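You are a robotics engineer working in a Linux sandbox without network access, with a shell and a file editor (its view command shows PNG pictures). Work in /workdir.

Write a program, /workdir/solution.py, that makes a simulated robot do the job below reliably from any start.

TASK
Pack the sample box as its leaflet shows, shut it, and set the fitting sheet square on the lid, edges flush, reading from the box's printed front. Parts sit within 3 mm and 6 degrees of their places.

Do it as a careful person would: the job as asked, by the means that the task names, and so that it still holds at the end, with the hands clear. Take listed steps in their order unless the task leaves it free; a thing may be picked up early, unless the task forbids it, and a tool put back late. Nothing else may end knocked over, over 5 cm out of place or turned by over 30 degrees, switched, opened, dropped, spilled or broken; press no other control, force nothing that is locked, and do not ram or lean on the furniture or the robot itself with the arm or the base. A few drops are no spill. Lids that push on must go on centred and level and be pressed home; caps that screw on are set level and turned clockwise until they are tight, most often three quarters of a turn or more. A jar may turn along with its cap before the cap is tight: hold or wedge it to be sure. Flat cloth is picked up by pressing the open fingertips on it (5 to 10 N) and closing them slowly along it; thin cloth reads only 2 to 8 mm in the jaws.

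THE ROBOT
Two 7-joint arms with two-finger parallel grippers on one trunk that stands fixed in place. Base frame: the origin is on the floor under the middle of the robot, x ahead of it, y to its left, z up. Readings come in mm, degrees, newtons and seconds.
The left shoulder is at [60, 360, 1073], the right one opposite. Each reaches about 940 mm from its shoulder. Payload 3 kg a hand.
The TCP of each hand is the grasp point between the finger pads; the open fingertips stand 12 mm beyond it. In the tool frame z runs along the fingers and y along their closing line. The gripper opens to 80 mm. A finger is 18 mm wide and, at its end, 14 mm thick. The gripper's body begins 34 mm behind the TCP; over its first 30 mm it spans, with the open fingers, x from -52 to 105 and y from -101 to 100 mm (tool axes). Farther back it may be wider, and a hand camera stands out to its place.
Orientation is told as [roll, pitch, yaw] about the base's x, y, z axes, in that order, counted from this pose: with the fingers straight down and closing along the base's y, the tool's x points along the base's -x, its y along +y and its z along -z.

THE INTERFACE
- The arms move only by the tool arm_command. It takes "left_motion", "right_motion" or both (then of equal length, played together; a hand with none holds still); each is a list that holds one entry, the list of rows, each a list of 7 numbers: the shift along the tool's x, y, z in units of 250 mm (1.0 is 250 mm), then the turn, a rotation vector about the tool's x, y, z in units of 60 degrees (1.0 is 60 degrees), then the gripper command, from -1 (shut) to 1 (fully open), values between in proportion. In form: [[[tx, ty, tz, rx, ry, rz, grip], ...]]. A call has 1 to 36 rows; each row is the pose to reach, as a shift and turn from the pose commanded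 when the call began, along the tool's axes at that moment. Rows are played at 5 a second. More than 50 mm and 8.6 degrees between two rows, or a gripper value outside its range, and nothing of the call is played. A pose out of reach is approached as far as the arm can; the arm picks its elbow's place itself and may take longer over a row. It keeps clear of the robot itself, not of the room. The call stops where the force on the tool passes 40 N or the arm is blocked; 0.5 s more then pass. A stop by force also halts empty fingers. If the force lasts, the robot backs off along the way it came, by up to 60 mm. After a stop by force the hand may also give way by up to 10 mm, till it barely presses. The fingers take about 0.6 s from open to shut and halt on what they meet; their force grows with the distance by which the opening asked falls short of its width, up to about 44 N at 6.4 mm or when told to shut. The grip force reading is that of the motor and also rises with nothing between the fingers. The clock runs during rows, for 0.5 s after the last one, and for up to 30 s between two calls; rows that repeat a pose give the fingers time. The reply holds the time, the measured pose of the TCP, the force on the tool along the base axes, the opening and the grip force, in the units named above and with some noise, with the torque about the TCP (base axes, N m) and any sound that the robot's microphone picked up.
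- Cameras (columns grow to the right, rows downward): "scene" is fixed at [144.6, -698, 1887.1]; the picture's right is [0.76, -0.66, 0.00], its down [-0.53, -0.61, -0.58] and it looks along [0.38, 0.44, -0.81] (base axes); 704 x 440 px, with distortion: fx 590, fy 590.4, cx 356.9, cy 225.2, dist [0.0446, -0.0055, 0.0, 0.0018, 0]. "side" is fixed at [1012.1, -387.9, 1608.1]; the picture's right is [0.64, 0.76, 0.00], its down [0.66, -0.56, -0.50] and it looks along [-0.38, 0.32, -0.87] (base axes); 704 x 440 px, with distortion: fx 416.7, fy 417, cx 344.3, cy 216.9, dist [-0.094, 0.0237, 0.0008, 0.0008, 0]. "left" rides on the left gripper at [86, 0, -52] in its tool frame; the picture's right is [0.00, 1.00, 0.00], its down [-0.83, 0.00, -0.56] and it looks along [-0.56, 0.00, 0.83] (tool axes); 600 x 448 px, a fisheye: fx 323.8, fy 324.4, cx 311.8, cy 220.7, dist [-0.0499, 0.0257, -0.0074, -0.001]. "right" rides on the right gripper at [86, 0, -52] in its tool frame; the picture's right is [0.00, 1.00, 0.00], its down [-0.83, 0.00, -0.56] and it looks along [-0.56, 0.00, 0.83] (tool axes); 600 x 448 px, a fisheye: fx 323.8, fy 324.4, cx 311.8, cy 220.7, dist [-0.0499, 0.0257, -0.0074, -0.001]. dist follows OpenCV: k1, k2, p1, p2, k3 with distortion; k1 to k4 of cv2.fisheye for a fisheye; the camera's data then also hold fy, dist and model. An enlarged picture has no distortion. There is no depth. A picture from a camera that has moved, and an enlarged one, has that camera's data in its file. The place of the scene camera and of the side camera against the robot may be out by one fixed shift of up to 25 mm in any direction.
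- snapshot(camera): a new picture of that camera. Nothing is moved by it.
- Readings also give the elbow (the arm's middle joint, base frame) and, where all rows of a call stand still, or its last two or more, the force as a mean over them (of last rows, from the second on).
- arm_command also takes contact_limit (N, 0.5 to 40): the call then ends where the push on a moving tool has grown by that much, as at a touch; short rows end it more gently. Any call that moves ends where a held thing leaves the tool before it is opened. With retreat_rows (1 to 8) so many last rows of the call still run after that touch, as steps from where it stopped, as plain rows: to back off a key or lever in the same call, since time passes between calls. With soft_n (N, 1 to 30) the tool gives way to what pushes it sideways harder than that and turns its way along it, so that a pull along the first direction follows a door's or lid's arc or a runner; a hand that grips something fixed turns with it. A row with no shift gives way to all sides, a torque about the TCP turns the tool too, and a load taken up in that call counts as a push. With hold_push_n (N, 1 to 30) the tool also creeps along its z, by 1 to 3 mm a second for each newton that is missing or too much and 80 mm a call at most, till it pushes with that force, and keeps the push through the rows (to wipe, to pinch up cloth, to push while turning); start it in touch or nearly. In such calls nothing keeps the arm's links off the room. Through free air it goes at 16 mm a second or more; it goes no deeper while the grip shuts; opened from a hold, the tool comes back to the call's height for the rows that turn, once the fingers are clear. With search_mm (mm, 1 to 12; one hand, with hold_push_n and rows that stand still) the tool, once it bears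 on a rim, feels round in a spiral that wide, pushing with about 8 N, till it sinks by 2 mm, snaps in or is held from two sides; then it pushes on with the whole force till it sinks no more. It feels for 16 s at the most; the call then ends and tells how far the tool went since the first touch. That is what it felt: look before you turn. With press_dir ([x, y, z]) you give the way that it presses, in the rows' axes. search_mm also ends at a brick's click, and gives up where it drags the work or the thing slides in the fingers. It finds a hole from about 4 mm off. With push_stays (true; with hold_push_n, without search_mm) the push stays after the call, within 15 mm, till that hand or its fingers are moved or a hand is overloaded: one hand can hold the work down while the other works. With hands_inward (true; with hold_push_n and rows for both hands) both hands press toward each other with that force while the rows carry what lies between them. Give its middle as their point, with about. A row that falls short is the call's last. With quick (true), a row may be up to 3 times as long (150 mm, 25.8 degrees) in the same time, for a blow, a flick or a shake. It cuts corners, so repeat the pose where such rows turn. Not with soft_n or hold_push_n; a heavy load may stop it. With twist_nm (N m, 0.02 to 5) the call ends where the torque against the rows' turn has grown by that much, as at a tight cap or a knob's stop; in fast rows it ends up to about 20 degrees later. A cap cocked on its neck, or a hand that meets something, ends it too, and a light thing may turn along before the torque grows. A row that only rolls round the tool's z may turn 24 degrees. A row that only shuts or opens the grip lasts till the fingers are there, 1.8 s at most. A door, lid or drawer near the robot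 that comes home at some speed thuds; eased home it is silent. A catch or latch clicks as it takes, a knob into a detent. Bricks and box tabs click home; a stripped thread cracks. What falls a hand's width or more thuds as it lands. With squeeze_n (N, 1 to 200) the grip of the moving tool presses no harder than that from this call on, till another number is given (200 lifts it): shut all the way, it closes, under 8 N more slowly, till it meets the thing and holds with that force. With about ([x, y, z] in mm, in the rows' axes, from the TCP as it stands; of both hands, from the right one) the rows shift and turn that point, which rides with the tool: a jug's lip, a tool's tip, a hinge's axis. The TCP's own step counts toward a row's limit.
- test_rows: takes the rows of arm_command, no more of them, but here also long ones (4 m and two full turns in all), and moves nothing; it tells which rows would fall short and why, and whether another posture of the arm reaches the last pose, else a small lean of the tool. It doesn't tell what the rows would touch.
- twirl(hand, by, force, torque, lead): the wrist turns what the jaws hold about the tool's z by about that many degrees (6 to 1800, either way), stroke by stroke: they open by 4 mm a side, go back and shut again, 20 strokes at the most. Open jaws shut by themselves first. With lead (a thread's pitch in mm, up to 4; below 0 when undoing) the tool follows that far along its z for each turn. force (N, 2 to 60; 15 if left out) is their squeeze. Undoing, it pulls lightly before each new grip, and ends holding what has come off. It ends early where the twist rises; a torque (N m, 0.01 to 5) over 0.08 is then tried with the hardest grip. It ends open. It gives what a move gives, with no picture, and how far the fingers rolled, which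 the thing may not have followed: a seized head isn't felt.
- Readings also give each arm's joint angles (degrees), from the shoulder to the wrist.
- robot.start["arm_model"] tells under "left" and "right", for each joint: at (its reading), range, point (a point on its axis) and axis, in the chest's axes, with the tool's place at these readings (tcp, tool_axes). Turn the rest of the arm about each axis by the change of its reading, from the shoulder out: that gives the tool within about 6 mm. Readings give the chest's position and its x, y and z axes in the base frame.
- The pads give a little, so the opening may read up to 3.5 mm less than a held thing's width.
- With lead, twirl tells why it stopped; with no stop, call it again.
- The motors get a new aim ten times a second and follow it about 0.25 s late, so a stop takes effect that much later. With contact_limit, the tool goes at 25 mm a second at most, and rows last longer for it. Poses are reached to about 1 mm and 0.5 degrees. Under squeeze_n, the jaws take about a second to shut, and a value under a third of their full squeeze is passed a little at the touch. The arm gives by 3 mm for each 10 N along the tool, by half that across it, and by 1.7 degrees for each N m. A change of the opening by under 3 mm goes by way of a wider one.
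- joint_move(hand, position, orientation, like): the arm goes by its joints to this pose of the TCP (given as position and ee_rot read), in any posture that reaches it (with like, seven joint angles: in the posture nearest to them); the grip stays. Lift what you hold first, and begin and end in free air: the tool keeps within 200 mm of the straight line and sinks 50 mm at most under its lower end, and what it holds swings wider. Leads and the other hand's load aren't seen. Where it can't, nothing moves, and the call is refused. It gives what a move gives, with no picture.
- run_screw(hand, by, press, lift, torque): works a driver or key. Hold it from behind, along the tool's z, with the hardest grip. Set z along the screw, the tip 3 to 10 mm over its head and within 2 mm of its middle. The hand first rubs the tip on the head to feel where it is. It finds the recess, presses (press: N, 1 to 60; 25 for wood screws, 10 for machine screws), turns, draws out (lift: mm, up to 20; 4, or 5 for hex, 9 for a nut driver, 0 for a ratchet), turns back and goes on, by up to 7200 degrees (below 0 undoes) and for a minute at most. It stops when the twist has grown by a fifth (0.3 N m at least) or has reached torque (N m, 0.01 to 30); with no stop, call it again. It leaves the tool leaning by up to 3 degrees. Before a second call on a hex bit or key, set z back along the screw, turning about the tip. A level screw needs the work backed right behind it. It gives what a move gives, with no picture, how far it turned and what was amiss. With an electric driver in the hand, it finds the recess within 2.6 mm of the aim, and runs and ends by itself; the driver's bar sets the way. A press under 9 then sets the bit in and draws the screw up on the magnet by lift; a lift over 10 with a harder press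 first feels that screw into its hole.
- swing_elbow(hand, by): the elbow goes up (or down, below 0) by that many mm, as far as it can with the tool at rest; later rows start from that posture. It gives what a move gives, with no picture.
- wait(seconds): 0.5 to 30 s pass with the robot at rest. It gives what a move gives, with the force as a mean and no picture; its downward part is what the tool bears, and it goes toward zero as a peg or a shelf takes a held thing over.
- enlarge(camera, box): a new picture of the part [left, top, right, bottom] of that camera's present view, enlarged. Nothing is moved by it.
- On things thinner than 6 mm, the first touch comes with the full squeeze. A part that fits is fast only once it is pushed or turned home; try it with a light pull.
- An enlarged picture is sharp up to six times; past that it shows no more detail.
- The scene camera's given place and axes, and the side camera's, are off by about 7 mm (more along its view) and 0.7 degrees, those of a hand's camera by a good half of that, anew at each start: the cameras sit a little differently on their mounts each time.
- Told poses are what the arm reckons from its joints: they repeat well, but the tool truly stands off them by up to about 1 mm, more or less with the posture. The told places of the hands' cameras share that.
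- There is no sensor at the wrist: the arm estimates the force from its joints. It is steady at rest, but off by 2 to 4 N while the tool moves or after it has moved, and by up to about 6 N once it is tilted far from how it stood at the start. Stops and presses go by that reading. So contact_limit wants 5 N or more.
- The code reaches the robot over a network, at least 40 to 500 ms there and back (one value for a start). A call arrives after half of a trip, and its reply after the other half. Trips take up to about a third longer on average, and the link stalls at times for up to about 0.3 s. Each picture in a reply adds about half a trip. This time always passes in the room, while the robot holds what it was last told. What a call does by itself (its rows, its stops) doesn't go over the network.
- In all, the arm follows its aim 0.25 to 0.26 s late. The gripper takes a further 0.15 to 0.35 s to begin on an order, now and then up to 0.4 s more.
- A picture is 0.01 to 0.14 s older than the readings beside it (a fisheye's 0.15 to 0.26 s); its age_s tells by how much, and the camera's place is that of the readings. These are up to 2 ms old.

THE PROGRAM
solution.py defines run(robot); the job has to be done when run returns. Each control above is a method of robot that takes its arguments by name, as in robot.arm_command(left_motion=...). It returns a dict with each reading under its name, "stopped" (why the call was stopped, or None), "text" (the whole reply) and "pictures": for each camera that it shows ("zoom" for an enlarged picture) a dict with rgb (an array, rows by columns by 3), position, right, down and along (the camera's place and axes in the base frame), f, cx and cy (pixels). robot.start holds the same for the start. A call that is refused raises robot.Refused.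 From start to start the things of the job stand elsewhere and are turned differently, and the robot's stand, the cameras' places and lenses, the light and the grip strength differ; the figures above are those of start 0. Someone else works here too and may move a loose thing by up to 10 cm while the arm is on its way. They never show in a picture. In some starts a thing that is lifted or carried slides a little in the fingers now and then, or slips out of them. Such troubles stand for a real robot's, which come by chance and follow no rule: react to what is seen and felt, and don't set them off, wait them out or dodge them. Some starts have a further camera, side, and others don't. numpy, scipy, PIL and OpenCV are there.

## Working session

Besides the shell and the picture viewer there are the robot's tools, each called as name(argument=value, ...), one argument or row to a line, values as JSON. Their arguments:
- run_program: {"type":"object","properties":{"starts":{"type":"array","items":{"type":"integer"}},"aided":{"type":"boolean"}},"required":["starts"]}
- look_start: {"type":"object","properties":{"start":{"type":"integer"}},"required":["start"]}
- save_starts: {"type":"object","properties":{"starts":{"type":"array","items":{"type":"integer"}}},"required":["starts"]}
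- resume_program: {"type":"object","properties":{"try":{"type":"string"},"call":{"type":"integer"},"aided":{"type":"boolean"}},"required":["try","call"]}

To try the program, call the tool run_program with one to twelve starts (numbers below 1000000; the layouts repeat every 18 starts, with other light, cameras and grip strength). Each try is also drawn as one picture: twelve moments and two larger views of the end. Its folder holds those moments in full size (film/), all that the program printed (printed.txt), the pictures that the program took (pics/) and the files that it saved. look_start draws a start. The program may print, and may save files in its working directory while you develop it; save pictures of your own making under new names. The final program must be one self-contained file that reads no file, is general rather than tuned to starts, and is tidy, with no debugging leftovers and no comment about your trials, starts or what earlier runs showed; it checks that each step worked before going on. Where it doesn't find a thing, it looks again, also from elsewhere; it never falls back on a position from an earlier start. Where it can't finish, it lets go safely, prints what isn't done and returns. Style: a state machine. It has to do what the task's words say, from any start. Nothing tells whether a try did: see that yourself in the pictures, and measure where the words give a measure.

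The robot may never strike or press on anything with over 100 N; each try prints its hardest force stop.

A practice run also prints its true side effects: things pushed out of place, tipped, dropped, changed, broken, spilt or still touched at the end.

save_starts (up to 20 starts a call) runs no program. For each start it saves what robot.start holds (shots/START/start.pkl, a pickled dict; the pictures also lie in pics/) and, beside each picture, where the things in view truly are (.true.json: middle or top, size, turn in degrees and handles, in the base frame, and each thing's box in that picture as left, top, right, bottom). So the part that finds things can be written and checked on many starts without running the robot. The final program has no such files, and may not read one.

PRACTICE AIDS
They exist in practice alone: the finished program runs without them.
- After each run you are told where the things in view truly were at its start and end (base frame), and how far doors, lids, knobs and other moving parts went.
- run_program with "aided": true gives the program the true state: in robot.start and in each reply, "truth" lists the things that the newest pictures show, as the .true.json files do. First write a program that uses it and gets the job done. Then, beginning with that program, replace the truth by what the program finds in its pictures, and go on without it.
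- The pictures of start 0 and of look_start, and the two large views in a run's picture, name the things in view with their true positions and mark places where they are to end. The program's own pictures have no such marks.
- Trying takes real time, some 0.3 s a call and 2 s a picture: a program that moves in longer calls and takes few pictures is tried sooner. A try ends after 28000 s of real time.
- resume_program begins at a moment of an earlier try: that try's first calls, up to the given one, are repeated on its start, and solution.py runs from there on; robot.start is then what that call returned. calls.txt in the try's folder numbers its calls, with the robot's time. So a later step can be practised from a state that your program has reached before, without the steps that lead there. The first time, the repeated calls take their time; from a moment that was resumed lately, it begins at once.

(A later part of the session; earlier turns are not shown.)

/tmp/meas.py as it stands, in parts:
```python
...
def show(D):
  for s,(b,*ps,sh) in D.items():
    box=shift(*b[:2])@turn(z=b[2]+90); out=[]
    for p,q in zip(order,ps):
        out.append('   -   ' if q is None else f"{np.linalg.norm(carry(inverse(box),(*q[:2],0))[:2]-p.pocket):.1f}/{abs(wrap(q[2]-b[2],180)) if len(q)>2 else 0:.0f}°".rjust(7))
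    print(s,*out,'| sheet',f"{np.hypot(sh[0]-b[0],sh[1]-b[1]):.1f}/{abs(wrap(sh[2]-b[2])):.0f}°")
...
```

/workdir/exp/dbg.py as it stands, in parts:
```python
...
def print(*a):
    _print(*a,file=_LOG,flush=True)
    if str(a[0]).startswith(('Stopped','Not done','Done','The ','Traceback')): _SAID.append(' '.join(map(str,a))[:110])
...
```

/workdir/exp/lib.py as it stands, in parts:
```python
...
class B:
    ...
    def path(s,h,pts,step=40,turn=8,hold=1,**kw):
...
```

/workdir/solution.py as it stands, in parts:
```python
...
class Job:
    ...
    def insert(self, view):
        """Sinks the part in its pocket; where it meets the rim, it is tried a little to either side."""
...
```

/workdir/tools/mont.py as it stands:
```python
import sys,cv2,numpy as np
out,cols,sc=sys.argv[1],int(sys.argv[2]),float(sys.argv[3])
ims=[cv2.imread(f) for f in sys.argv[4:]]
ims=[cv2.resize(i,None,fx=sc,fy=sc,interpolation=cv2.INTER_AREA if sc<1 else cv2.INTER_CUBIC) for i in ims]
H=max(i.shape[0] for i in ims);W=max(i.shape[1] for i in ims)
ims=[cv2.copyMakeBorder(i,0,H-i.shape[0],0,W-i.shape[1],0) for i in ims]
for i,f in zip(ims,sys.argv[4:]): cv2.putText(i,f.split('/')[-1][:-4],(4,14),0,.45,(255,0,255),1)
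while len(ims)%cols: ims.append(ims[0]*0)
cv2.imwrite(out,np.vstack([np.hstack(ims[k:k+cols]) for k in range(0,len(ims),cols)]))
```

run_program(
  starts=[0],
  aided=true,
)

```text
start 0: the program ran to its end; ended at 14 s after 13 calls; force stops 0; side effects: none; picture: runs/064_start0/film.png
truly, at the start (base frame, mm): white sample box middle [624.0, -48.0, 759.0], turned -92.0 degrees; sample rail middle [833.0, -325.0, 740.0], turned 9.0 degrees; large show block middle [724.0, -248.0, 743.0], turned -82.0 degrees; medium show block middle [773.0, -163.0, 741.0], turned -173.0 degrees; small show block middle [485.0, -372.0, 740.0], turned 119.0 degrees; yellow grease pot middle [659.0, -205.0, 744.0], turned -100.0 degrees; white cap pot middle [721.0, -343.0, 743.0], turned -163.0 degrees; orange seal pack middle [568.0, -279.0, 742.0], turned -103.0 degrees; fitting sheet middle [582.0, 154.0, 765.0], turned 1.0 degrees; blue camera head middle [572.0, -438.0, 779.0], turned -90.0 degrees; sheet rest middle [582.0, 154.0, 747.0], turned -83.0 degrees; green magnet head middle [634.0, -438.0, 781.0], turned -90.0 degrees; sample box lid middle [770.0, -53.0, 827.0], turned to 150.0 degrees (shut 0.0, open 150.0); tool block middle [665.0, -438.0, 763.0], turned -90.0 degrees; red probe head middle [696.0, -438.0, 775.0], turned -90.0 degrees; dock post middle [645.0, -528.0, 775.0], turned -94.0 degrees
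truly, at the end (base frame, mm): white sample box middle [624.0, -48.0, 759.0], turned -92.0 degrees; sample rail middle [833.0, -325.0, 740.0], turned 9.0 degrees; large show block middle [724.0, -248.0, 743.0], turned -82.0 degrees; medium show block middle [773.0, -163.0, 741.0], turned -173.0 degrees; small show block middle [485.0, -372.0, 740.0], turned 119.0 degrees; yellow grease pot middle [659.0, -205.0, 744.0], turned -100.0 degrees; white cap pot middle [721.0, -343.0, 743.0], turned -163.0 degrees; orange seal pack middle [568.0, -279.0, 742.0], turned -103.0 degrees; fitting sheet middle [582.0, 154.0, 765.0], turned 1.0 degrees; sample box lid middle [770.0, -53.0, 827.0], turned to 150.0 degrees (shut 0.0, open 150.0)
truly, parts that move: sample box lid turns from 0 (shut) to 150 (open) degrees: 150 at the start, 150 to 150 on the way, 150 at the end
```

```bash
cd /workdir && cp /tmp/solution_c15b.py solution.py && rm -f /tmp/a.png && python3 - <<'E'
import cv2,numpy as np
d='/workdir/runs/064_start0/'
ims=[cv2.imread(d+n+'.png') for n in ('full','s0','h0','h1','h2','h3')]
print([i.shape for i in ims])
ims=[cv2.resize(i,(600,460)) for i in ims]
cv2.imwrite('/tmp/a.png',np.vstack([np.hstack(ims[i:i+2]) for i in (0,2,4)]))
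E
```

```text
[(448, 600, 3), (442, 704, 3), (600, 600, 3), (600, 600, 3), (600, 600, 3), (600, 600, 3)]
```

View /tmp/a.png

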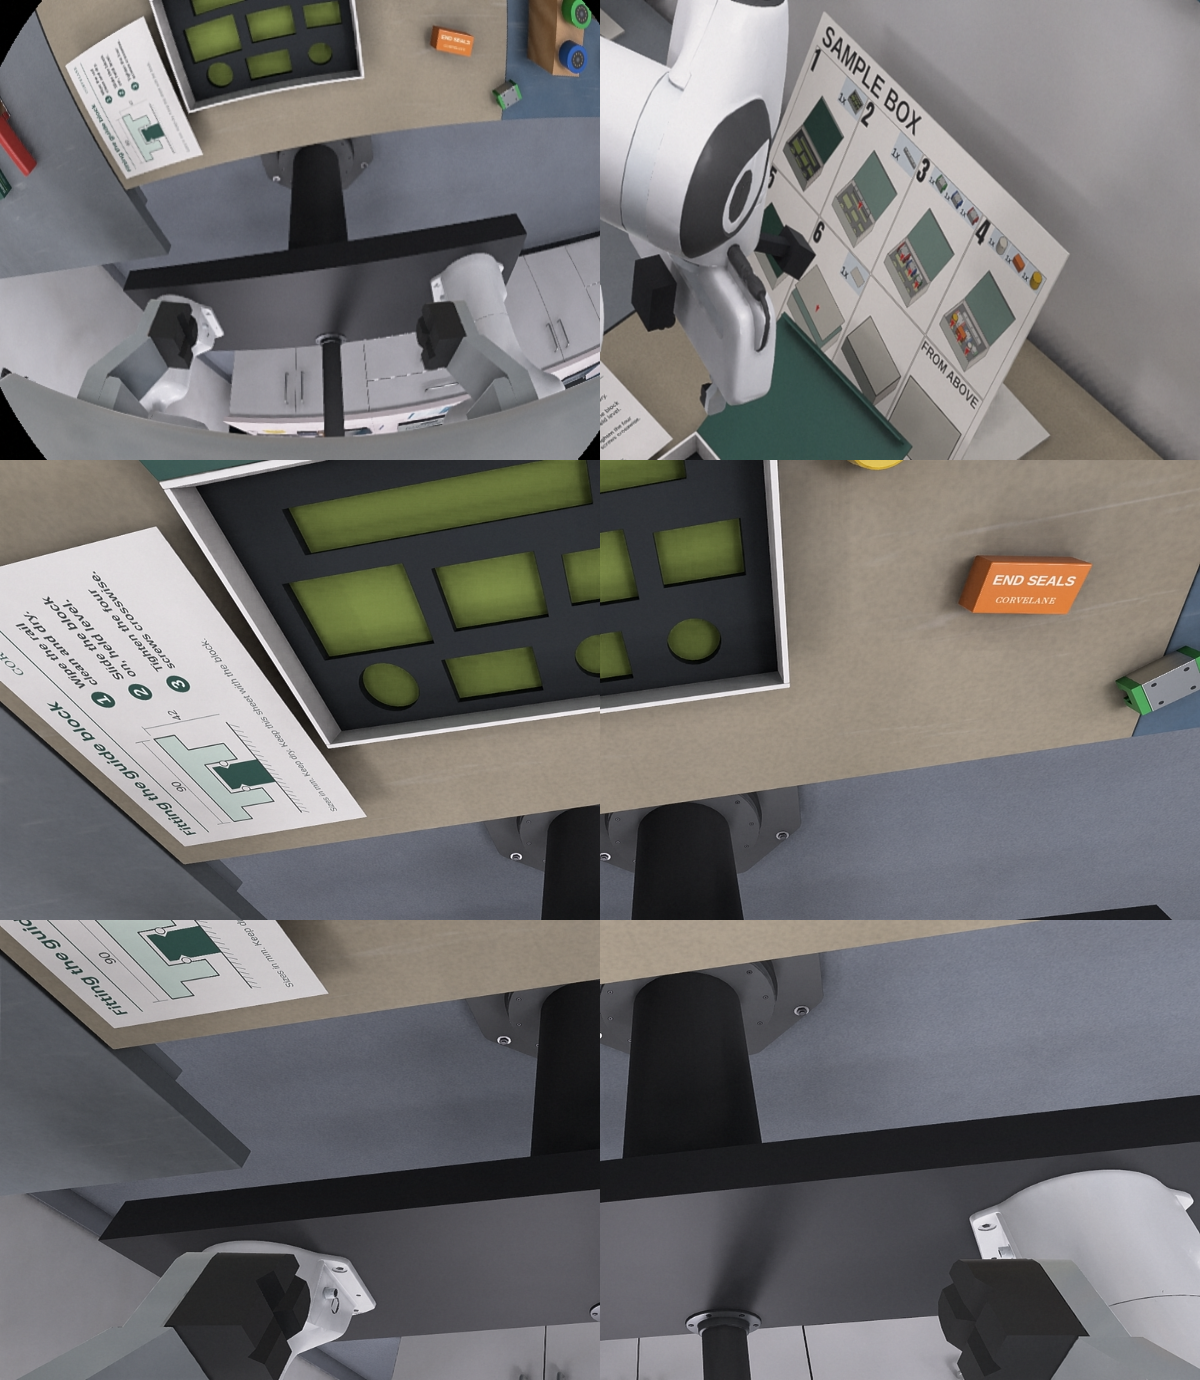

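View /workdir/runs/064_start0/s1.png

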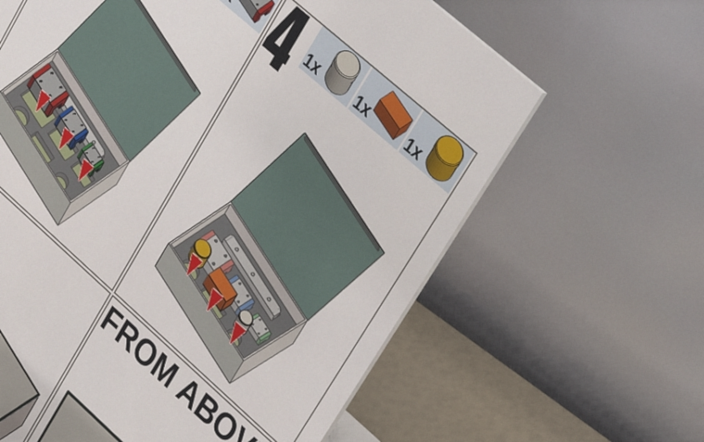

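```bash
cd /workdir && cmp solution.py /tmp/solution_c15b.py && cmp solution.py runs/063_start1021/solution.py && echo same && rm -f /tmp/a.png; F=""; for s in 1017 1021; do F="$F $(ls runs/063_start$s/pics/*_left.png | tail -1)"; done; python3 tools/mont.py /tmp/a.png 2 1 $F
```

```text
same
```

View /tmp/a.png

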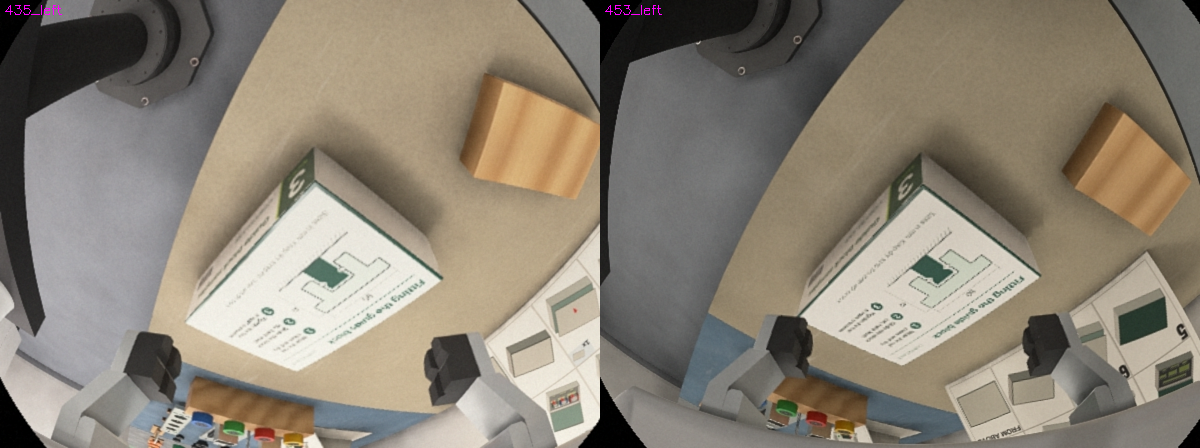

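run_program(
  starts=[1029,1030,1031,1032,1033,1034,1035,1036,1037,1038,1039,1040],
)

```text
start 1029: the program ran to its end; ended at 606 s after 366 calls; force stops 0; side effects: none; picture: runs/065_start1029/film.png
truly, at the start (base frame, mm): white sample box middle [579.0, -33.0, 759.0], turned -92.0 degrees; sample rail middle [772.0, -231.0, 740.0], turned -19.0 degrees; large show block middle [655.0, -207.0, 743.0], turned -68.0 degrees; medium show block middle [628.0, -340.0, 741.0], turned 100.0 degrees; small show block middle [767.0, 10.0, 740.0], turned 89.0 degrees; yellow grease pot middle [482.0, -233.0, 744.0], turned -100.0 degrees; white cap pot middle [507.0, -377.0, 743.0], turned 55.0 degrees; orange seal pack middle [557.0, -210.0, 742.0], turned -161.0 degrees; fitting sheet middle [750.0, 175.0, 765.0], turned -3.0 degrees; blue camera head middle [572.0, -438.0, 779.0], turned -90.0 degrees; green magnet head middle [634.0, -438.0, 781.0], turned -90.0 degrees; red probe head middle [696.0, -438.0, 775.0], turned -90.0 degrees; tool block middle [665.0, -438.0, 763.0], turned -90.0 degrees; sample box lid middle [725.0, -38.0, 827.0], turned to 150.0 degrees (shut 0.0, open 150.0); sheet rest middle [750.0, 175.0, 747.0], turned -87.0 degrees; dock post middle [645.0, -528.0, 775.0], turned -94.0 degrees
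truly, at the end (base frame, mm): white sample box middle [583.0, -35.0, 759.0], turned -92.0 degrees; sample rail middle [627.0, -37.0, 764.0], turned 88.0 degrees; large show block middle [585.0, 23.0, 767.0], turned -92.0 degrees; medium show block middle [581.0, -48.0, 765.0], turned -92.0 degrees; small show block middle [580.0, -107.0, 764.0], turned 88.0 degrees; yellow grease pot middle [537.0, 28.0, 768.0], turned 18.0 degrees; white cap pot middle [532.0, -96.0, 767.0], turned -126.0 degrees; orange seal pack middle [533.0, -33.0, 766.0], turned -92.0 degrees; fitting sheet middle [583.0, -36.0, 791.0], turned -92.0 degrees; blue camera head middle [572.0, -438.0, 779.0], turned -90.0 degrees; green magnet head middle [634.0, -438.0, 781.0], turned -90.0 degrees; red probe head middle [696.0, -438.0, 775.0], turned -90.0 degrees; dock post middle [645.0, -528.0, 775.0], turned -94.0 degrees; tool block middle [665.0, -438.0, 763.0], turned -90.0 degrees
truly, parts that move: sample box lid turns from 0 (shut) to 150 (open) degrees: 150 at the start, -0 to 150 on the way, -0 at the end
Packed the rail.
The small block slipped out of the fingers.
The small block slipped out of the fingers.
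The small block slipped out of the fingers.
Packed the small block.
Packed the medium block.
Packed the large block.
Packed the white pot.
Packed the orange pack.
Packed the yellow pot.
Done.

start 1030: the program ran to its end; ended at 473 s after 294 calls; force stops 0; side effects: none; picture: runs/065_start1030/film.png
truly, at the start (base frame, mm): white sample box middle [585.0, -50.0, 759.0], turned -93.0 degrees; sample rail middle [812.0, -141.0, 740.0], turned -111.0 degrees; large show block middle [708.0, -214.0, 743.0], turned -62.0 degrees; medium show block middle [492.0, -217.0, 741.0], turned 134.0 degrees; small show block middle [809.0, -305.0, 740.0], turned -28.0 degrees; yellow grease pot middle [652.0, -363.0, 744.0], turned 39.0 degrees; white cap pot middle [657.0, -304.0, 743.0], turned -178.0 degrees; orange seal pack middle [563.0, -263.0, 742.0], turned -98.0 degrees; fitting sheet middle [660.0, 163.0, 765.0], turned 5.0 degrees; blue camera head middle [572.0, -438.0, 779.0], turned -90.0 degrees; sheet rest middle [660.0, 163.0, 747.0], turned -79.0 degrees; sample box lid middle [731.0, -56.0, 827.0], turned to 150.0 degrees (shut 0.0, open 150.0); green magnet head middle [634.0, -438.0, 781.0], turned -90.0 degrees; tool block middle [665.0, -438.0, 763.0], turned -90.0 degrees; red probe head middle [696.0, -438.0, 775.0], turned -90.0 degrees; dock post middle [645.0, -528.0, 775.0], turned -94.0 degrees
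truly, at the end (base frame, mm): white sample box middle [587.0, -51.0, 759.0], turned -92.0 degrees; sample rail middle [631.0, -53.0, 764.0], turned -92.0 degrees; large show block middle [588.0, 7.0, 767.0], turned -92.0 degrees; medium show block middle [585.0, -63.0, 765.0], turned 88.0 degrees; small show block middle [583.0, -122.0, 764.0], turned 87.0 degrees; yellow grease pot middle [542.0, 12.0, 768.0], turned -65.0 degrees; white cap pot middle [536.0, -111.0, 767.0], turned -58.0 degrees; orange seal pack middle [538.0, -49.0, 766.0], turned 87.0 degrees; fitting sheet middle [587.0, -52.0, 791.0], turned -92.0 degrees; blue camera head middle [572.0, -438.0, 779.0], turned -90.0 degrees; green magnet head middle [634.0, -438.0, 781.0], turned -90.0 degrees; red probe head middle [696.0, -438.0, 775.0], turned -90.0 degrees; dock post middle [645.0, -528.0, 775.0], turned -94.0 degrees; tool block middle [665.0, -438.0, 763.0], turned -90.0 degrees
truly, parts that move: sample box lid turns from 0 (shut) to 150 (open) degrees: 150 at the start, -0 to 150 on the way, -0 at the end
Packed the rail.
Packed the small block.
Packed the medium block.
Packed the large block.
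Packed the white pot.
Packed the orange pack.
Packed the yellow pot.
Done.

start 1031: the program ran to its end; ended at 655 s after 354 calls; force stops 0; side effects: none; picture: runs/065_start1031/film.png
truly, at the start (base frame, mm): white sample box middle [594.0, -115.0, 759.0], turned -87.0 degrees; sample rail middle [746.0, -264.0, 740.0], turned -101.0 degrees; large show block middle [523.0, -403.0, 743.0], turned 91.0 degrees; medium show block middle [656.0, -305.0, 741.0], turned -19.0 degrees; small show block middle [835.0, -162.0, 740.0], turned -90.0 degrees; yellow grease pot middle [839.0, -401.0, 744.0], turned 160.0 degrees; white cap pot middle [513.0, -329.0, 743.0], turned 43.0 degrees; orange seal pack middle [586.0, -296.0, 742.0], turned -74.0 degrees; fitting sheet middle [617.0, 108.0, 765.0], turned -5.0 degrees; blue camera head middle [572.0, -488.0, 779.0], turned -90.0 degrees; green magnet head middle [634.0, -488.0, 781.0], turned -90.0 degrees; sheet rest middle [617.0, 108.0, 747.0], turned -89.0 degrees; red probe head middle [696.0, -488.0, 775.0], turned -90.0 degrees; tool block middle [665.0, -488.0, 763.0], turned -90.0 degrees; dock post middle [645.0, -578.0, 775.0], turned -94.0 degrees; yellow nozzle head middle [758.0, -488.0, 776.0], turned -90.0 degrees
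truly, at the end (base frame, mm): white sample box middle [597.0, -116.0, 759.0], turned -88.0 degrees; sample rail middle [644.0, -115.0, 764.0], turned -88.0 degrees; large show block middle [595.0, -59.0, 767.0], turned -88.0 degrees; medium show block middle [596.0, -130.0, 765.0], turned -88.0 degrees; yellow grease pot middle [546.0, -56.0, 768.0], turned -36.0 degrees; white cap pot middle [551.0, -180.0, 767.0], turned 177.0 degrees; orange seal pack middle [547.0, -118.0, 766.0], turned 92.0 degrees; fitting sheet middle [597.0, -117.0, 791.0], turned -88.0 degrees; blue camera head middle [572.0, -488.0, 779.0], turned -90.0 degrees; green magnet head middle [634.0, -488.0, 781.0], turned -90.0 degrees; red probe head middle [696.0, -488.0, 775.0], turned -90.0 degrees; tool block middle [665.0, -488.0, 763.0], turned -90.0 degrees; green block pack middle [585.0, 586.0, 748.0], turned -4.0 degrees; dock post middle [645.0, -578.0, 775.0], turned -94.0 degrees
truly, parts that move: sample box lid turns from 0 (shut) to 150 (open) degrees: 150 at the start, -0 to 150 on the way, -0 at the end
Packed the rail.
Packed the small block.
Packed the medium block.
Packed the large block.
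Packed the white pot.
Packed the orange pack.
Packed the yellow pot.
Done.

start 1032: the program ran to its end; ended at 644 s after 362 calls; force stops 0; side effects: none; picture: runs/065_start1032/film.png
truly, at the start (base frame, mm): white sample box middle [621.0, -54.0, 759.0], turned -91.0 degrees; sample rail middle [830.0, -331.0, 740.0], turned -44.0 degrees; large show block middle [637.0, -219.0, 743.0], turned 55.0 degrees; medium show block middle [777.0, -99.0, 741.0], turned -148.0 degrees; small show block middle [680.0, -318.0, 740.0], turned -113.0 degrees; yellow grease pot middle [484.0, -215.0, 744.0], turned 28.0 degrees; white cap pot middle [487.0, -339.0, 743.0], turned 72.0 degrees; orange seal pack middle [484.0, -138.0, 742.0], turned -115.0 degrees; fitting sheet middle [600.0, 154.0, 765.0], turned 1.0 degrees; sheet rest middle [600.0, 154.0, 747.0], turned -83.0 degrees; sample box lid middle [767.0, -55.0, 827.0], turned to 150.0 degrees (shut 0.0, open 150.0); blue camera head middle [572.0, -438.0, 779.0], turned -90.0 degrees; green magnet head middle [634.0, -438.0, 781.0], turned -90.0 degrees; red probe head middle [696.0, -438.0, 775.0], turned -90.0 degrees; tool block middle [665.0, -438.0, 763.0], turned -90.0 degrees; dock post middle [645.0, -528.0, 775.0], turned -94.0 degrees
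truly, at the end (base frame, mm): white sample box middle [623.0, -55.0, 759.0], turned -91.0 degrees; sample rail middle [669.0, -55.0, 764.0], turned -91.0 degrees; large show block middle [624.0, 3.0, 767.0], turned 90.0 degrees; medium show block middle [623.0, -68.0, 765.0], turned 89.0 degrees; small show block middle [623.0, -127.0, 764.0], turned -91.0 degrees; yellow grease pot middle [577.0, 7.0, 768.0], turned 147.0 degrees; white cap pot middle [575.0, -117.0, 767.0], turned 176.0 degrees; orange seal pack middle [573.0, -55.0, 766.0], turned 89.0 degrees; fitting sheet middle [623.0, -55.0, 791.0], turned -91.0 degrees; blue camera head middle [572.0, -438.0, 779.0], turned -90.0 degrees; green magnet head middle [634.0, -438.0, 781.0], turned -90.0 degrees; red probe head middle [696.0, -438.0, 775.0], turned -90.0 degrees; dock post middle [645.0, -528.0, 775.0], turned -94.0 degrees; tool block middle [665.0, -438.0, 763.0], turned -90.0 degrees
truly, parts that move: sample box lid turns from 0 (shut) to 150 (open) degrees: 150 at the start, -0 to 150 on the way, -0 at the end
Packed the rail.
Packed the small block.
Packed the medium block.
Packed the large block.
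Packed the white pot.
Packed the orange pack.
Packed the yellow pot.
Done.

start 1033: the program ran to its end; ended at 562 s after 315 calls; force stops 0; side effects: none; picture: runs/065_start1033/film.png
truly, at the start (base frame, mm): white sample box middle [576.0, -79.0, 759.0], turned -88.0 degrees; sample rail middle [842.0, -341.0, 740.0], turned -137.0 degrees; large show block middle [758.0, -136.0, 743.0], turned 132.0 degrees; medium show block middle [497.0, -338.0, 741.0], turned 147.0 degrees; small show block middle [730.0, -273.0, 740.0], turned -91.0 degrees; yellow grease pot middle [647.0, -291.0, 744.0], turned 23.0 degrees; white cap pot middle [570.0, -375.0, 743.0], turned 40.0 degrees; orange seal pack middle [524.0, -247.0, 742.0], turned 21.0 degrees; fitting sheet middle [726.0, 159.0, 765.0], turned -6.0 degrees; blue camera head middle [572.0, -438.0, 779.0], turned -90.0 degrees; green magnet head middle [634.0, -438.0, 781.0], turned -90.0 degrees; red probe head middle [696.0, -438.0, 775.0], turned -90.0 degrees; tool block middle [665.0, -438.0, 763.0], turned -90.0 degrees; dock post middle [645.0, -528.0, 775.0], turned -94.0 degrees; yellow nozzle head middle [758.0, -438.0, 776.0], turned -90.0 degrees; dock post middle [745.0, -528.0, 775.0], turned -85.0 degrees
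truly, at the end (base frame, mm): white sample box middle [579.0, -80.0, 759.0], turned -89.0 degrees; sample rail middle [625.0, -80.0, 764.0], turned -88.0 degrees; medium show block middle [579.0, -94.0, 765.0], turned -89.0 degrees; small show block middle [581.0, -152.0, 764.0], turned -89.0 degrees; yellow grease pot middle [532.0, -19.0, 768.0], turned -35.0 degrees; white cap pot middle [534.0, -144.0, 767.0], turned -51.0 degrees; orange seal pack middle [531.0, -82.0, 766.0], turned 91.0 degrees; fitting sheet middle [580.0, -80.0, 791.0], turned -89.0 degrees; blue camera head middle [572.0, -438.0, 779.0], turned -90.0 degrees; green magnet head middle [634.0, -438.0, 781.0], turned -90.0 degrees; red probe head middle [696.0, -438.0, 775.0], turned -90.0 degrees; dock post middle [645.0, -528.0, 775.0], turned -94.0 degrees; tool block middle [665.0, -438.0, 763.0], turned -90.0 degrees
truly, parts that move: sample box lid turns from 0 (shut) to 150 (open) degrees: 150 at the start, -0 to 150 on the way, -0 at the end
Packed the rail.
Packed the small block.
Packed the medium block.
Packed the large block.
Packed the white pot.
Packed the orange pack.
Packed the yellow pot.
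Done.

start 1034: the program ran to its end; ended at 523 s after 270 calls; force stops 0; side effects: none; picture: runs/065_start1034/film.png
truly, at the start (base frame, mm): white sample box middle [621.0, -32.0, 759.0], turned -83.0 degrees; sample rail middle [794.0, -274.0, 740.0], turned 100.0 degrees; large show block middle [716.0, -212.0, 743.0], turned -67.0 degrees; medium show block middle [510.0, -344.0, 741.0], turned 4.0 degrees; small show block middle [621.0, -208.0, 740.0], turned 87.0 degrees; yellow grease pot middle [496.0, -194.0, 744.0], turned -152.0 degrees; white cap pot middle [637.0, -328.0, 743.0], turned 80.0 degrees; orange seal pack middle [569.0, -259.0, 742.0], turned 96.0 degrees; fitting sheet middle [659.0, 192.0, 765.0], turned 5.0 degrees; blue camera head middle [572.0, -438.0, 779.0], turned -90.0 degrees; green magnet head middle [634.0, -438.0, 781.0], turned -90.0 degrees; sheet rest middle [659.0, 192.0, 747.0], turned -79.0 degrees; sample box lid middle [766.0, -13.0, 827.0], turned to 150.0 degrees (shut 0.0, open 150.0); red probe head middle [696.0, -438.0, 775.0], turned -90.0 degrees; tool block middle [665.0, -438.0, 763.0], turned -90.0 degrees; dock post middle [645.0, -528.0, 775.0], turned -94.0 degrees
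truly, at the end (base frame, mm): white sample box middle [622.0, -33.0, 759.0], turned -83.0 degrees; sample rail middle [667.0, -26.0, 764.0], turned 97.0 degrees; large show block middle [615.0, 25.0, 767.0], turned -83.0 degrees; medium show block middle [624.0, -45.0, 765.0], turned -83.0 degrees; small show block middle [631.0, -103.0, 764.0], turned 98.0 degrees; yellow grease pot middle [568.0, 24.0, 768.0], turned -31.0 degrees; white cap pot middle [583.0, -100.0, 767.0], turned -25.0 degrees; orange seal pack middle [573.0, -39.0, 766.0], turned -83.0 degrees; fitting sheet middle [623.0, -34.0, 791.0], turned -83.0 degrees; blue camera head middle [572.0, -438.0, 779.0], turned -90.0 degrees; green magnet head middle [634.0, -438.0, 781.0], turned -90.0 degrees; red probe head middle [696.0, -438.0, 775.0], turned -90.0 degrees; dock post middle [645.0, -528.0, 775.0], turned -94.0 degrees; tool block middle [665.0, -438.0, 763.0], turned -90.0 degrees
truly, parts that move: sample box lid turns from 0 (shut) to 150 (open) degrees: 150 at the start, -0 to 150 on the way, -0 at the end
Packed the rail.
Packed the small block.
Packed the medium block.
Packed the large block.
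Packed the white pot.
Packed the orange pack.
Packed the yellow pot.
Done.

start 1035: the program ran to its end; ended at 786 s after 425 calls; force stops 0; side effects: none; picture: runs/065_start1035/film.png
truly, at the start (base frame, mm): white sample box middle [566.0, 49.0, 759.0], turned -98.0 degrees; sample rail middle [793.0, -226.0, 740.0], turned 123.0 degrees; large show block middle [582.0, -233.0, 743.0], turned -129.0 degrees; medium show block middle [498.0, -234.0, 741.0], turned -157.0 degrees; small show block middle [770.0, -46.0, 740.0], turned -33.0 degrees; yellow grease pot middle [685.0, -278.0, 744.0], turned 114.0 degrees; white cap pot middle [487.0, -102.0, 743.0], turned 99.0 degrees; orange seal pack middle [643.0, -114.0, 742.0], turned -64.0 degrees; fitting sheet middle [680.0, 290.0, 765.0], turned 17.0 degrees; green magnet head middle [634.0, -338.0, 781.0], turned -90.0 degrees; blue camera head middle [572.0, -338.0, 779.0], turned -90.0 degrees; red probe head middle [696.0, -338.0, 775.0], turned -90.0 degrees; sheet rest middle [680.0, 290.0, 747.0], turned -67.0 degrees; tool block middle [665.0, -338.0, 763.0], turned -90.0 degrees; yellow nozzle head middle [758.0, -338.0, 776.0], turned -90.0 degrees; dock post middle [645.0, -428.0, 775.0], turned -94.0 degrees
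truly, at the end (base frame, mm): white sample box middle [570.0, 47.0, 759.0], turned -98.0 degrees; sample rail middle [616.0, 40.0, 764.0], turned 82.0 degrees; large show block middle [578.0, 104.0, 767.0], turned -98.0 degrees; medium show block middle [568.0, 33.0, 765.0], turned -98.0 degrees; yellow grease pot middle [532.0, 114.0, 768.0], turned -6.0 degrees; white cap pot middle [514.0, -8.0, 767.0], turned -171.0 degrees; orange seal pack middle [521.0, 53.0, 766.0], turned 82.0 degrees; fitting sheet middle [570.0, 46.0, 791.0], turned -98.0 degrees; blue camera head middle [572.0, -338.0, 779.0], turned -90.0 degrees; green magnet head middle [634.0, -338.0, 781.0], turned -90.0 degrees; dock post middle [645.0, -428.0, 775.0], turned -94.0 degrees; red probe head middle [696.0, -338.0, 775.0], turned -90.0 degrees; tool block middle [665.0, -338.0, 763.0], turned -90.0 degrees
truly, parts that move: sample box lid turns from 0 (shut) to 150 (open) degrees: 150 at the start, -0 to 150 on the way, -0 at the end
Packed the rail.
Packed the small block.
The medium block slipped out of the fingers.
Packed the medium block.
The large block slipped out of the fingers.
Packed the large block.
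Packed the white pot.
Packed the orange pack.
Packed the yellow pot.
Done.

start 1036: the program ran to its end; ended at 593 s after 330 calls; force stops 0; side effects: none; picture: runs/065_start1036/film.png
truly, at the start (base frame, mm): white sample box middle [596.0, -53.0, 759.0], turned -79.0 degrees; sample rail middle [791.0, -312.0, 740.0], turned -91.0 degrees; large show block middle [691.0, -271.0, 743.0], turned -142.0 degrees; medium show block middle [866.0, -290.0, 741.0], turned -96.0 degrees; small show block middle [597.0, -349.0, 740.0], turned 125.0 degrees; yellow grease pot middle [477.0, -316.0, 744.0], turned -56.0 degrees; white cap pot middle [744.0, -357.0, 743.0], turned -140.0 degrees; orange seal pack middle [585.0, -265.0, 742.0], turned -101.0 degrees; fitting sheet middle [615.0, 190.0, 765.0], turned -17.0 degrees; blue camera head middle [572.0, -438.0, 779.0], turned -90.0 degrees; green magnet head middle [634.0, -438.0, 781.0], turned -90.0 degrees; sheet rest middle [615.0, 190.0, 747.0], turned -101.0 degrees; red probe head middle [696.0, -438.0, 775.0], turned -90.0 degrees; dock post middle [645.0, -528.0, 775.0], turned -94.0 degrees; tool block middle [665.0, -438.0, 763.0], turned -90.0 degrees; sample box lid middle [739.0, -25.0, 827.0], turned to 150.0 degrees (shut 0.0, open 150.0)
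truly, at the end (base frame, mm): white sample box middle [598.0, -52.0, 759.0], turned -79.0 degrees; sample rail middle [643.0, -43.0, 764.0], turned 101.0 degrees; large show block middle [587.0, 5.0, 767.0], turned -79.0 degrees; medium show block middle [600.0, -65.0, 765.0], turned -79.0 degrees; small show block middle [611.0, -123.0, 764.0], turned -79.0 degrees; yellow grease pot middle [540.0, 0.0, 768.0], turned 79.0 degrees; white cap pot middle [562.0, -122.0, 767.0], turned 144.0 degrees; orange seal pack middle [549.0, -62.0, 766.0], turned 101.0 degrees; fitting sheet middle [598.0, -53.0, 791.0], turned -80.0 degrees; blue camera head middle [572.0, -438.0, 779.0], turned -90.0 degrees; green magnet head middle [634.0, -438.0, 781.0], turned -90.0 degrees; red probe head middle [696.0, -438.0, 775.0], turned -90.0 degrees; dock post middle [645.0, -528.0, 775.0], turned -94.0 degrees; tool block middle [665.0, -438.0, 763.0], turned -90.0 degrees
truly, parts that move: sample box lid turns from 0 (shut) to 150 (open) degrees: 150 at the start, -0 to 150 on the way, -0 at the end
Packed the rail.
Packed the small block.
Packed the medium block.
Packed the large block.
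Packed the white pot.
Packed the orange pack.
Packed the yellow pot.
Done.

start 1037: the program ran to its end; ended at 551 s after 311 calls; force stops 0; side effects: none; picture: runs/065_start1037/film.png
truly, at the start (base frame, mm): white sample box middle [680.0, -100.0, 759.0], turned -90.0 degrees; sample rail middle [887.0, -326.0, 740.0], turned 106.0 degrees; large show block middle [844.0, -188.0, 743.0], turned 173.0 degrees; medium show block middle [589.0, -347.0, 741.0], turned 142.0 degrees; small show block middle [637.0, -421.0, 740.0], turned -40.0 degrees; yellow grease pot middle [747.0, -336.0, 744.0], turned -125.0 degrees; white cap pot middle [602.0, -282.0, 743.0], turned -22.0 degrees; orange seal pack middle [697.0, -260.0, 742.0], turned -13.0 degrees; fitting sheet middle [750.0, 128.0, 765.0], turned -17.0 degrees; blue camera head middle [672.0, -488.0, 779.0], turned -90.0 degrees; green magnet head middle [734.0, -488.0, 781.0], turned -90.0 degrees; sheet rest middle [750.0, 128.0, 747.0], turned -101.0 degrees; red probe head middle [796.0, -488.0, 775.0], turned -90.0 degrees; tool block middle [765.0, -488.0, 763.0], turned -90.0 degrees; dock post middle [745.0, -578.0, 775.0], turned -94.0 degrees; yellow nozzle head middle [858.0, -488.0, 776.0], turned -90.0 degrees
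truly, at the end (base frame, mm): white sample box middle [684.0, -101.0, 759.0], turned -91.0 degrees; sample rail middle [729.0, -102.0, 764.0], turned 89.0 degrees; large show block middle [684.0, -43.0, 767.0], turned 89.0 degrees; medium show block middle [684.0, -114.0, 765.0], turned -91.0 degrees; small show block middle [683.0, -173.0, 764.0], turned 88.0 degrees; yellow grease pot middle [638.0, -38.0, 768.0], turned 10.0 degrees; white cap pot middle [635.0, -163.0, 767.0], turned 98.0 degrees; orange seal pack middle [635.0, -101.0, 766.0], turned 89.0 degrees; fitting sheet middle [684.0, -100.0, 791.0], turned -91.0 degrees; blue camera head middle [672.0, -488.0, 779.0], turned -90.0 degrees; green magnet head middle [734.0, -488.0, 781.0], turned -90.0 degrees
truly, parts that move: sample box lid turns from 0 (shut) to 150 (open) degrees: 150 at the start, -0 to 150 on the way, -0 at the end
Packed the rail.
Packed the small block.
Packed the medium block.
Packed the large block.
Packed the white pot.
Packed the orange pack.
Packed the yellow pot.
Done.

start 1038: the program ran to its end; ended at 446 s after 269 calls; force stops 0; side effects: none; picture: runs/065_start1038/film.png
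truly, at the start (base frame, mm): white sample box middle [631.0, 101.0, 759.0], turned -91.0 degrees; sample rail middle [791.0, -196.0, 740.0], turned 8.0 degrees; large show block middle [474.0, -37.0, 743.0], turned -151.0 degrees; medium show block middle [656.0, -186.0, 741.0], turned 20.0 degrees; small show block middle [471.0, -143.0, 740.0], turned 117.0 degrees; yellow grease pot middle [643.0, -86.0, 744.0], turned -89.0 degrees; white cap pot middle [512.0, 44.0, 743.0], turned 7.0 degrees; orange seal pack middle [569.0, -101.0, 742.0], turned 142.0 degrees; fitting sheet middle [707.0, 348.0, 765.0], turned 8.0 degrees; blue camera head middle [572.0, -288.0, 779.0], turned -90.0 degrees; green magnet head middle [634.0, -288.0, 781.0], turned -90.0 degrees; red probe head middle [696.0, -288.0, 775.0], turned -90.0 degrees; tool block middle [665.0, -288.0, 763.0], turned -90.0 degrees; yellow nozzle head middle [758.0, -288.0, 776.0], turned -90.0 degrees; dock post middle [645.0, -378.0, 775.0], turned -94.0 degrees; dock post middle [745.0, -378.0, 775.0], turned -85.0 degrees
truly, at the end (base frame, mm): white sample box middle [634.0, 101.0, 759.0], turned -92.0 degrees; sample rail middle [682.0, 99.0, 764.0], turned 88.0 degrees; large show block middle [637.0, 159.0, 767.0], turned -92.0 degrees; medium show block middle [634.0, 88.0, 765.0], turned 88.0 degrees; small show block middle [632.0, 29.0, 764.0], turned 87.0 degrees; yellow grease pot middle [590.0, 164.0, 768.0], turned 15.0 degrees; white cap pot middle [585.0, 42.0, 767.0], turned 6.0 degrees; orange seal pack middle [586.0, 103.0, 766.0], turned -92.0 degrees; fitting sheet middle [635.0, 101.0, 791.0], turned -92.0 degrees; blue camera head middle [572.0, -288.0, 779.0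], turned -90.0 degrees; green magnet head middle [634.0, -288.0, 781.0], turned -90.0 degrees; dock post middle [645.0, -378.0, 775.0], turned -94.0 degrees; red probe head middle [696.0, -288.0, 775.0], turned -90.0 degrees; dock beam middle [560.0, -598.0, 747.0], turned -90.0 degrees; tool block middle [665.0, -288.0, 763.0], turned -90.0 degrees; beam rest middle [560.0, -598.0, 736.0], turned -90.0 degrees
truly, parts that move: sample box lid turns from 0 (shut) to 150 (open) degrees: 150 at the start, -0 to 150 on the way, -0 at the end
Packed the rail.
Packed the small block.
Packed the medium block.
Packed the large block.
Packed the white pot.
Packed the orange pack.
Packed the yellow pot.
Done.

start 1039: the program ran to its end; ended at 592 s after 365 calls; force stops 0; side effects: none; picture: runs/065_start1039/film.png
truly, at the start (base frame, mm): white sample box middle [607.0, 49.0, 759.0], turned -90.0 degrees; sample rail middle [881.0, -265.0, 740.0], turned 42.0 degrees; large show block middle [484.0, -164.0, 743.0], turned 172.0 degrees; medium show block middle [588.0, -228.0, 741.0], turned 165.0 degrees; small show block middle [608.0, -138.0, 740.0], turned -72.0 degrees; yellow grease pot middle [755.0, -25.0, 744.0], turned -23.0 degrees; white cap pot middle [775.0, -192.0, 743.0], turned -119.0 degrees; orange seal pack middle [488.0, -4.0, 742.0], turned -60.0 degrees; fitting sheet middle [705.0, 288.0, 765.0], turned 10.0 degrees; blue camera head middle [572.0, -338.0, 779.0], turned -90.0 degrees; green magnet head middle [634.0, -338.0, 781.0], turned -90.0 degrees; red probe head middle [696.0, -338.0, 775.0], turned -90.0 degrees; tool block middle [665.0, -338.0, 763.0], turned -90.0 degrees; sheet rest middle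 [705.0, 288.0, 747.0], turned -74.0 degrees; dock post middle [645.0, -428.0, 775.0], turned -94.0 degrees; yellow nozzle head middle [758.0, -338.0, 776.0], turned -90.0 degrees
truly, at the end (base frame, mm): white sample box middle [611.0, 48.0, 759.0], turned -91.0 degrees; sample rail middle [658.0, 47.0, 764.0], turned 89.0 degrees; large show block middle [612.0, 106.0, 767.0], turned -90.0 degrees; medium show block middle [611.0, 35.0, 765.0], turned 89.0 degrees; small show block middle [611.0, -24.0, 764.0], turned -90.0 degrees; white cap pot middle [563.0, -13.0, 767.0], turned 1.0 degrees; orange seal pack middle [562.0, 48.0, 766.0], turned 89.0 degrees; fitting sheet middle [612.0, 47.0, 791.0], turned -91.0 degrees; blue camera head middle [572.0, -338.0, 779.0], turned -90.0 degrees; green magnet head middle [634.0, -338.0, 781.0], turned -90.0 degrees; dock post middle [645.0, -428.0, 775.0], turned -94.0 degrees; red probe head middle [696.0, -338.0, 775.0], turned -90.0 degrees; tool block middle [665.0, -338.0, 763.0], turned -90.0 degrees
truly, parts that move: sample box lid turns from 0 (shut) to 150 (open) degrees: 150 at the start, -0 to 150 on the way, -0 at the end
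Packed the rail.
Packed the small block.
Packed the medium block.
Packed the large block.
Packed the white pot.
Packed the orange pack.
Packed the yellow pot.
Done.

start 1040: the program ran to its end; ended at 602 s after 349 calls; force stops 0; side effects: none; picture: runs/065_start1040/film.png
truly, at the start (base frame, mm): white sample box middle [584.0, -34.0, 759.0], turned -88.0 degrees; sample rail middle [782.0, -248.0, 740.0], turned -90.0 degrees; large show block middle [812.0, -92.0, 743.0], turned -71.0 degrees; medium show block middle [564.0, -302.0, 741.0], turned 44.0 degrees; small show block middle [731.0, -247.0, 740.0], turned -43.0 degrees; yellow grease pot middle [723.0, -158.0, 744.0], turned -150.0 degrees; white cap pot middle [522.0, -233.0, 743.0], turned 65.0 degrees; orange seal pack middle [649.0, -242.0, 742.0], turned 27.0 degrees; fitting sheet middle [610.0, 192.0, 765.0], turned -14.0 degrees; sample box lid middle [730.0, -28.0, 827.0], turned to 150.0 degrees (shut 0.0, open 150.0); sheet rest middle [610.0, 192.0, 747.0], turned -98.0 degrees; blue camera head middle [572.0, -438.0, 779.0], turned -90.0 degrees; green magnet head middle [634.0, -438.0, 781.0], turned -90.0 degrees; red probe head middle [696.0, -438.0, 775.0], turned -90.0 degrees; tool block middle [665.0, -438.0, 763.0], turned -90.0 degrees; yellow nozzle head middle [758.0, -438.0, 776.0], turned -90.0 degrees
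truly, at the end (base frame, mm): white sample box middle [586.0, -35.0, 759.0], turned -88.0 degrees; sample rail middle [633.0, -33.0, 764.0], turned -88.0 degrees; large show block middle [585.0, 23.0, 767.0], turned -88.0 degrees; medium show block middle [587.0, -48.0, 765.0], turned 92.0 degrees; small show block middle [589.0, -106.0, 764.0], turned -89.0 degrees; yellow grease pot middle [537.0, 26.0, 768.0], turned -46.0 degrees; white cap pot middle [540.0, -98.0, 767.0], turned -176.0 degrees; orange seal pack middle [536.0, -36.0, 766.0], turned 92.0 degrees; fitting sheet middle [587.0, -35.0, 791.0], turned -88.0 degrees; blue camera head middle [572.0, -438.0, 779.0], turned -90.0 degrees; green magnet head middle [634.0, -438.0, 781.0], turned -90.0 degrees; red probe head middle [696.0, -438.0, 775.0], turned -90.0 degrees; dock post middle [645.0, -528.0, 775.0], turned -94.0 degrees; tool block middle [665.0, -438.0, 763.0], turned -90.0 degrees
truly, parts that move: sample box lid turns from 0 (shut) to 150 (open) degrees: 150 at the start, -0 to 150 on the way, -0 at the end
Packed the rail.
Packed the small block.
Packed the medium block.
Packed the large block.
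Packed the white pot.
Packed the orange pack.
Packed the yellow pot.
Done.
```

```bash
cd /workdir && cat > /tmp/meas2.py <<'E'
import sys; sys.path.insert(0,'/tmp')
from meas import show
show({1029:[(583,-35,-92),(627,-37,88),(585,23,-92),(581,-48,-92),(580,-107,88),(537,28),(532,-96),(533,-33,-92),(583,-36,-92)],
1030:[(587,-51,-92),(631,-53,-92),(588,7,-92),(585,-63,88),(583,-122,87),(542,12),(536,-111),(538,-49,87),(587,-52,-92)],
1031:[(597,-116,-88),(644,-115,-88),(595,-59,-88),(596,-130,-88),None,(546,-56),(551,-180),(547,-118,92),(597,-117,-88)],
1032:[(623,-55,-91),(669,-55,-91),(624,3,90),(623,-68,89),(623,-127,-91),(577,7),(575,-117),(573,-55,89),(623,-55,-91)],
1033:[(579,-80,-89),(625,-80,-88),None,(579,-94,-89),(581,-152,-89),(532,-19),(534,-144),(531,-82,91),(580,-80,-89)],
1034:[(622,-33,-83),(667,-26,97),(615,25,-83),(624,-45,-83),(631,-103,98),(568,24),(583,-100),(573,-39,-83),(623,-34,-83)],
1035:[(570,47,-98),(616,40,82),(578,104,-98),(568,33,-98),None,(532,114),(514,-8),(521,53,82),(570,46,-98)],
1036:[(598,-52,-79),(643,-43,101),(587,5,-79),(600,-65,-79),(611,-123,-79),(540,0),(562,-122),(549,-62,101),(598,-53,-80)],
1037:[(684,-101,-91),(729,-102,89),(684,-43,89),(684,-114,-91),(683,-173,88),(638,-38),(635,-163),(635,-101,89),(684,-100,-91)],
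1038:[(634,101,-92),(682,99,88),(637,159,-92),(634,88,88),(632,29,87),(590,164),(585,42),(586,103,-92),(635,101,-92)],
1039:[(611,48,-91),(658,47,89),(612,106,-90),(611,35,89),(611,-24,-90),None,(563,-13),(562,48,89),(612,47,-91)],
1040:[(586,-35,-88),(633,-33,-88),(585,23,-88),(587,-48,92),(589,-106,-89),(537,26),(540,-98),(536,-36,92),(587,-35,-88)]})
E
python3 /tmp/meas2.py; cmp solution.py runs/065_start1040/solution.py && echo "solution.py is the version tried"; grep -c slipped runs/063_*/printed.txt runs/065_*/printed.txt | grep -v ":0"
rm -f /tmp/a.png; F=""; for s in 1031 1033 1035 1039; do F="$F $(ls runs/065_start$s/pics/*_right.png | tail -1)"; done; python3 tools/mont.py /tmp/a.png 2 0.8 $F
```

```text
1029  2.0/0°  0.0/0°  1.5/0°  0.5/0°  1.3/0°  2.0/0°  1.1/0° | sheet 1.0/0°
1030  2.0/0°  1.0/0°  1.8/0°  1.8/1°  0.6/0°  1.9/0°  0.3/1° | sheet 1.0/0°
1031  1.2/0°  1.0/0°  1.8/0°    -     1.9/0°  1.3/0°  1.1/0° | sheet 1.0/0°
1032  0.8/0°  0.0/1°  0.2/0°  1.3/0°  0.8/0°  0.8/0°  1.3/0° | sheet 0.0/0°
1033  0.8/1°    -     1.0/0°  0.7/0°  1.1/0°  1.5/0°  1.5/0° | sheet 1.0/0°
1034  1.5/0°  0.4/0°  1.0/0°  1.5/1°  1.2/0°  0.3/0°  0.4/0° | sheet 1.4/0°
1035  0.7/0°  0.4/0°  1.1/0°    -     0.9/0°  0.8/0°  0.9/0° | sheet 1.0/0°
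1036  0.3/0°  0.1/0°  0.5/0°  0.8/0°  0.1/0°  1.7/0°  1.1/0° | sheet 1.0/1°
1037  1.0/0°  1.0/0°  0.2/0°  0.3/1°  0.2/0°  1.2/0°  0.9/0° | sheet 1.0/0°
1038  2.1/0°  1.0/0°  0.5/0°  0.5/1°  1.0/0°  1.3/0°  1.0/0° | sheet 1.0/0°
1039  1.0/0°  0.0/1°  0.2/0°  1.3/1°    -     0.2/0°  0.9/0° | sheet 1.4/0°
1040  1.1/0°  1.0/0°  0.5/0°  1.1/1°  0.7/0°  1.3/0°  1.3/0° | sheet 1.0/0°
solution.py is the version tried
runs/063_start1018/printed.txt:1
runs/063_start1021/printed.txt:3
runs/063_start1028/printed.txt:1
runs/065_start1029/printed.txt:3
runs/065_start1035/printed.txt:2
```

View /tmp/a.png

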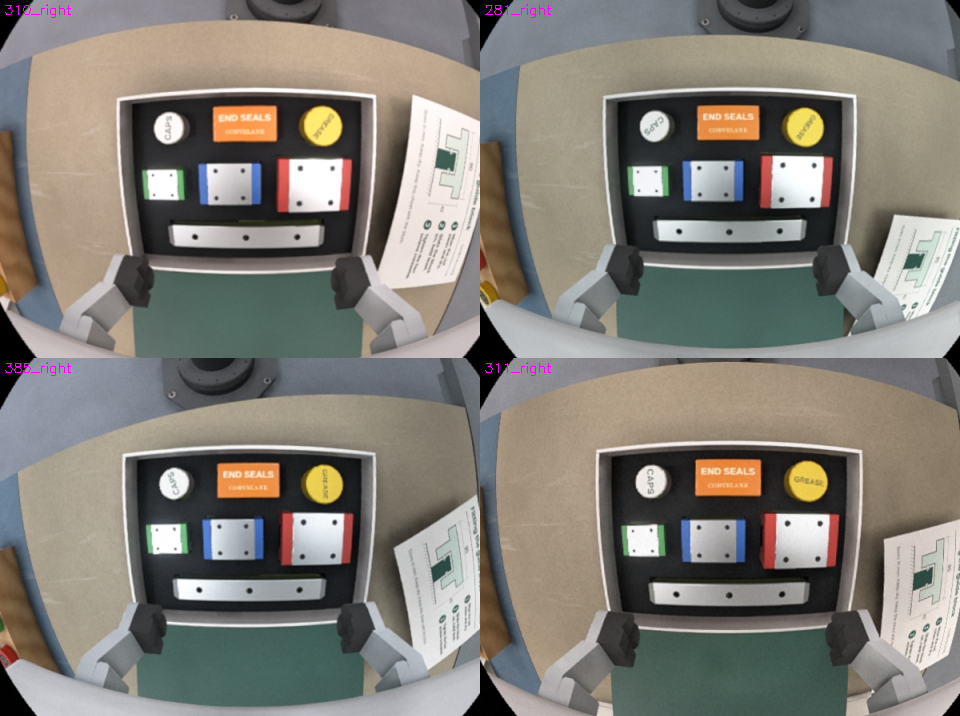

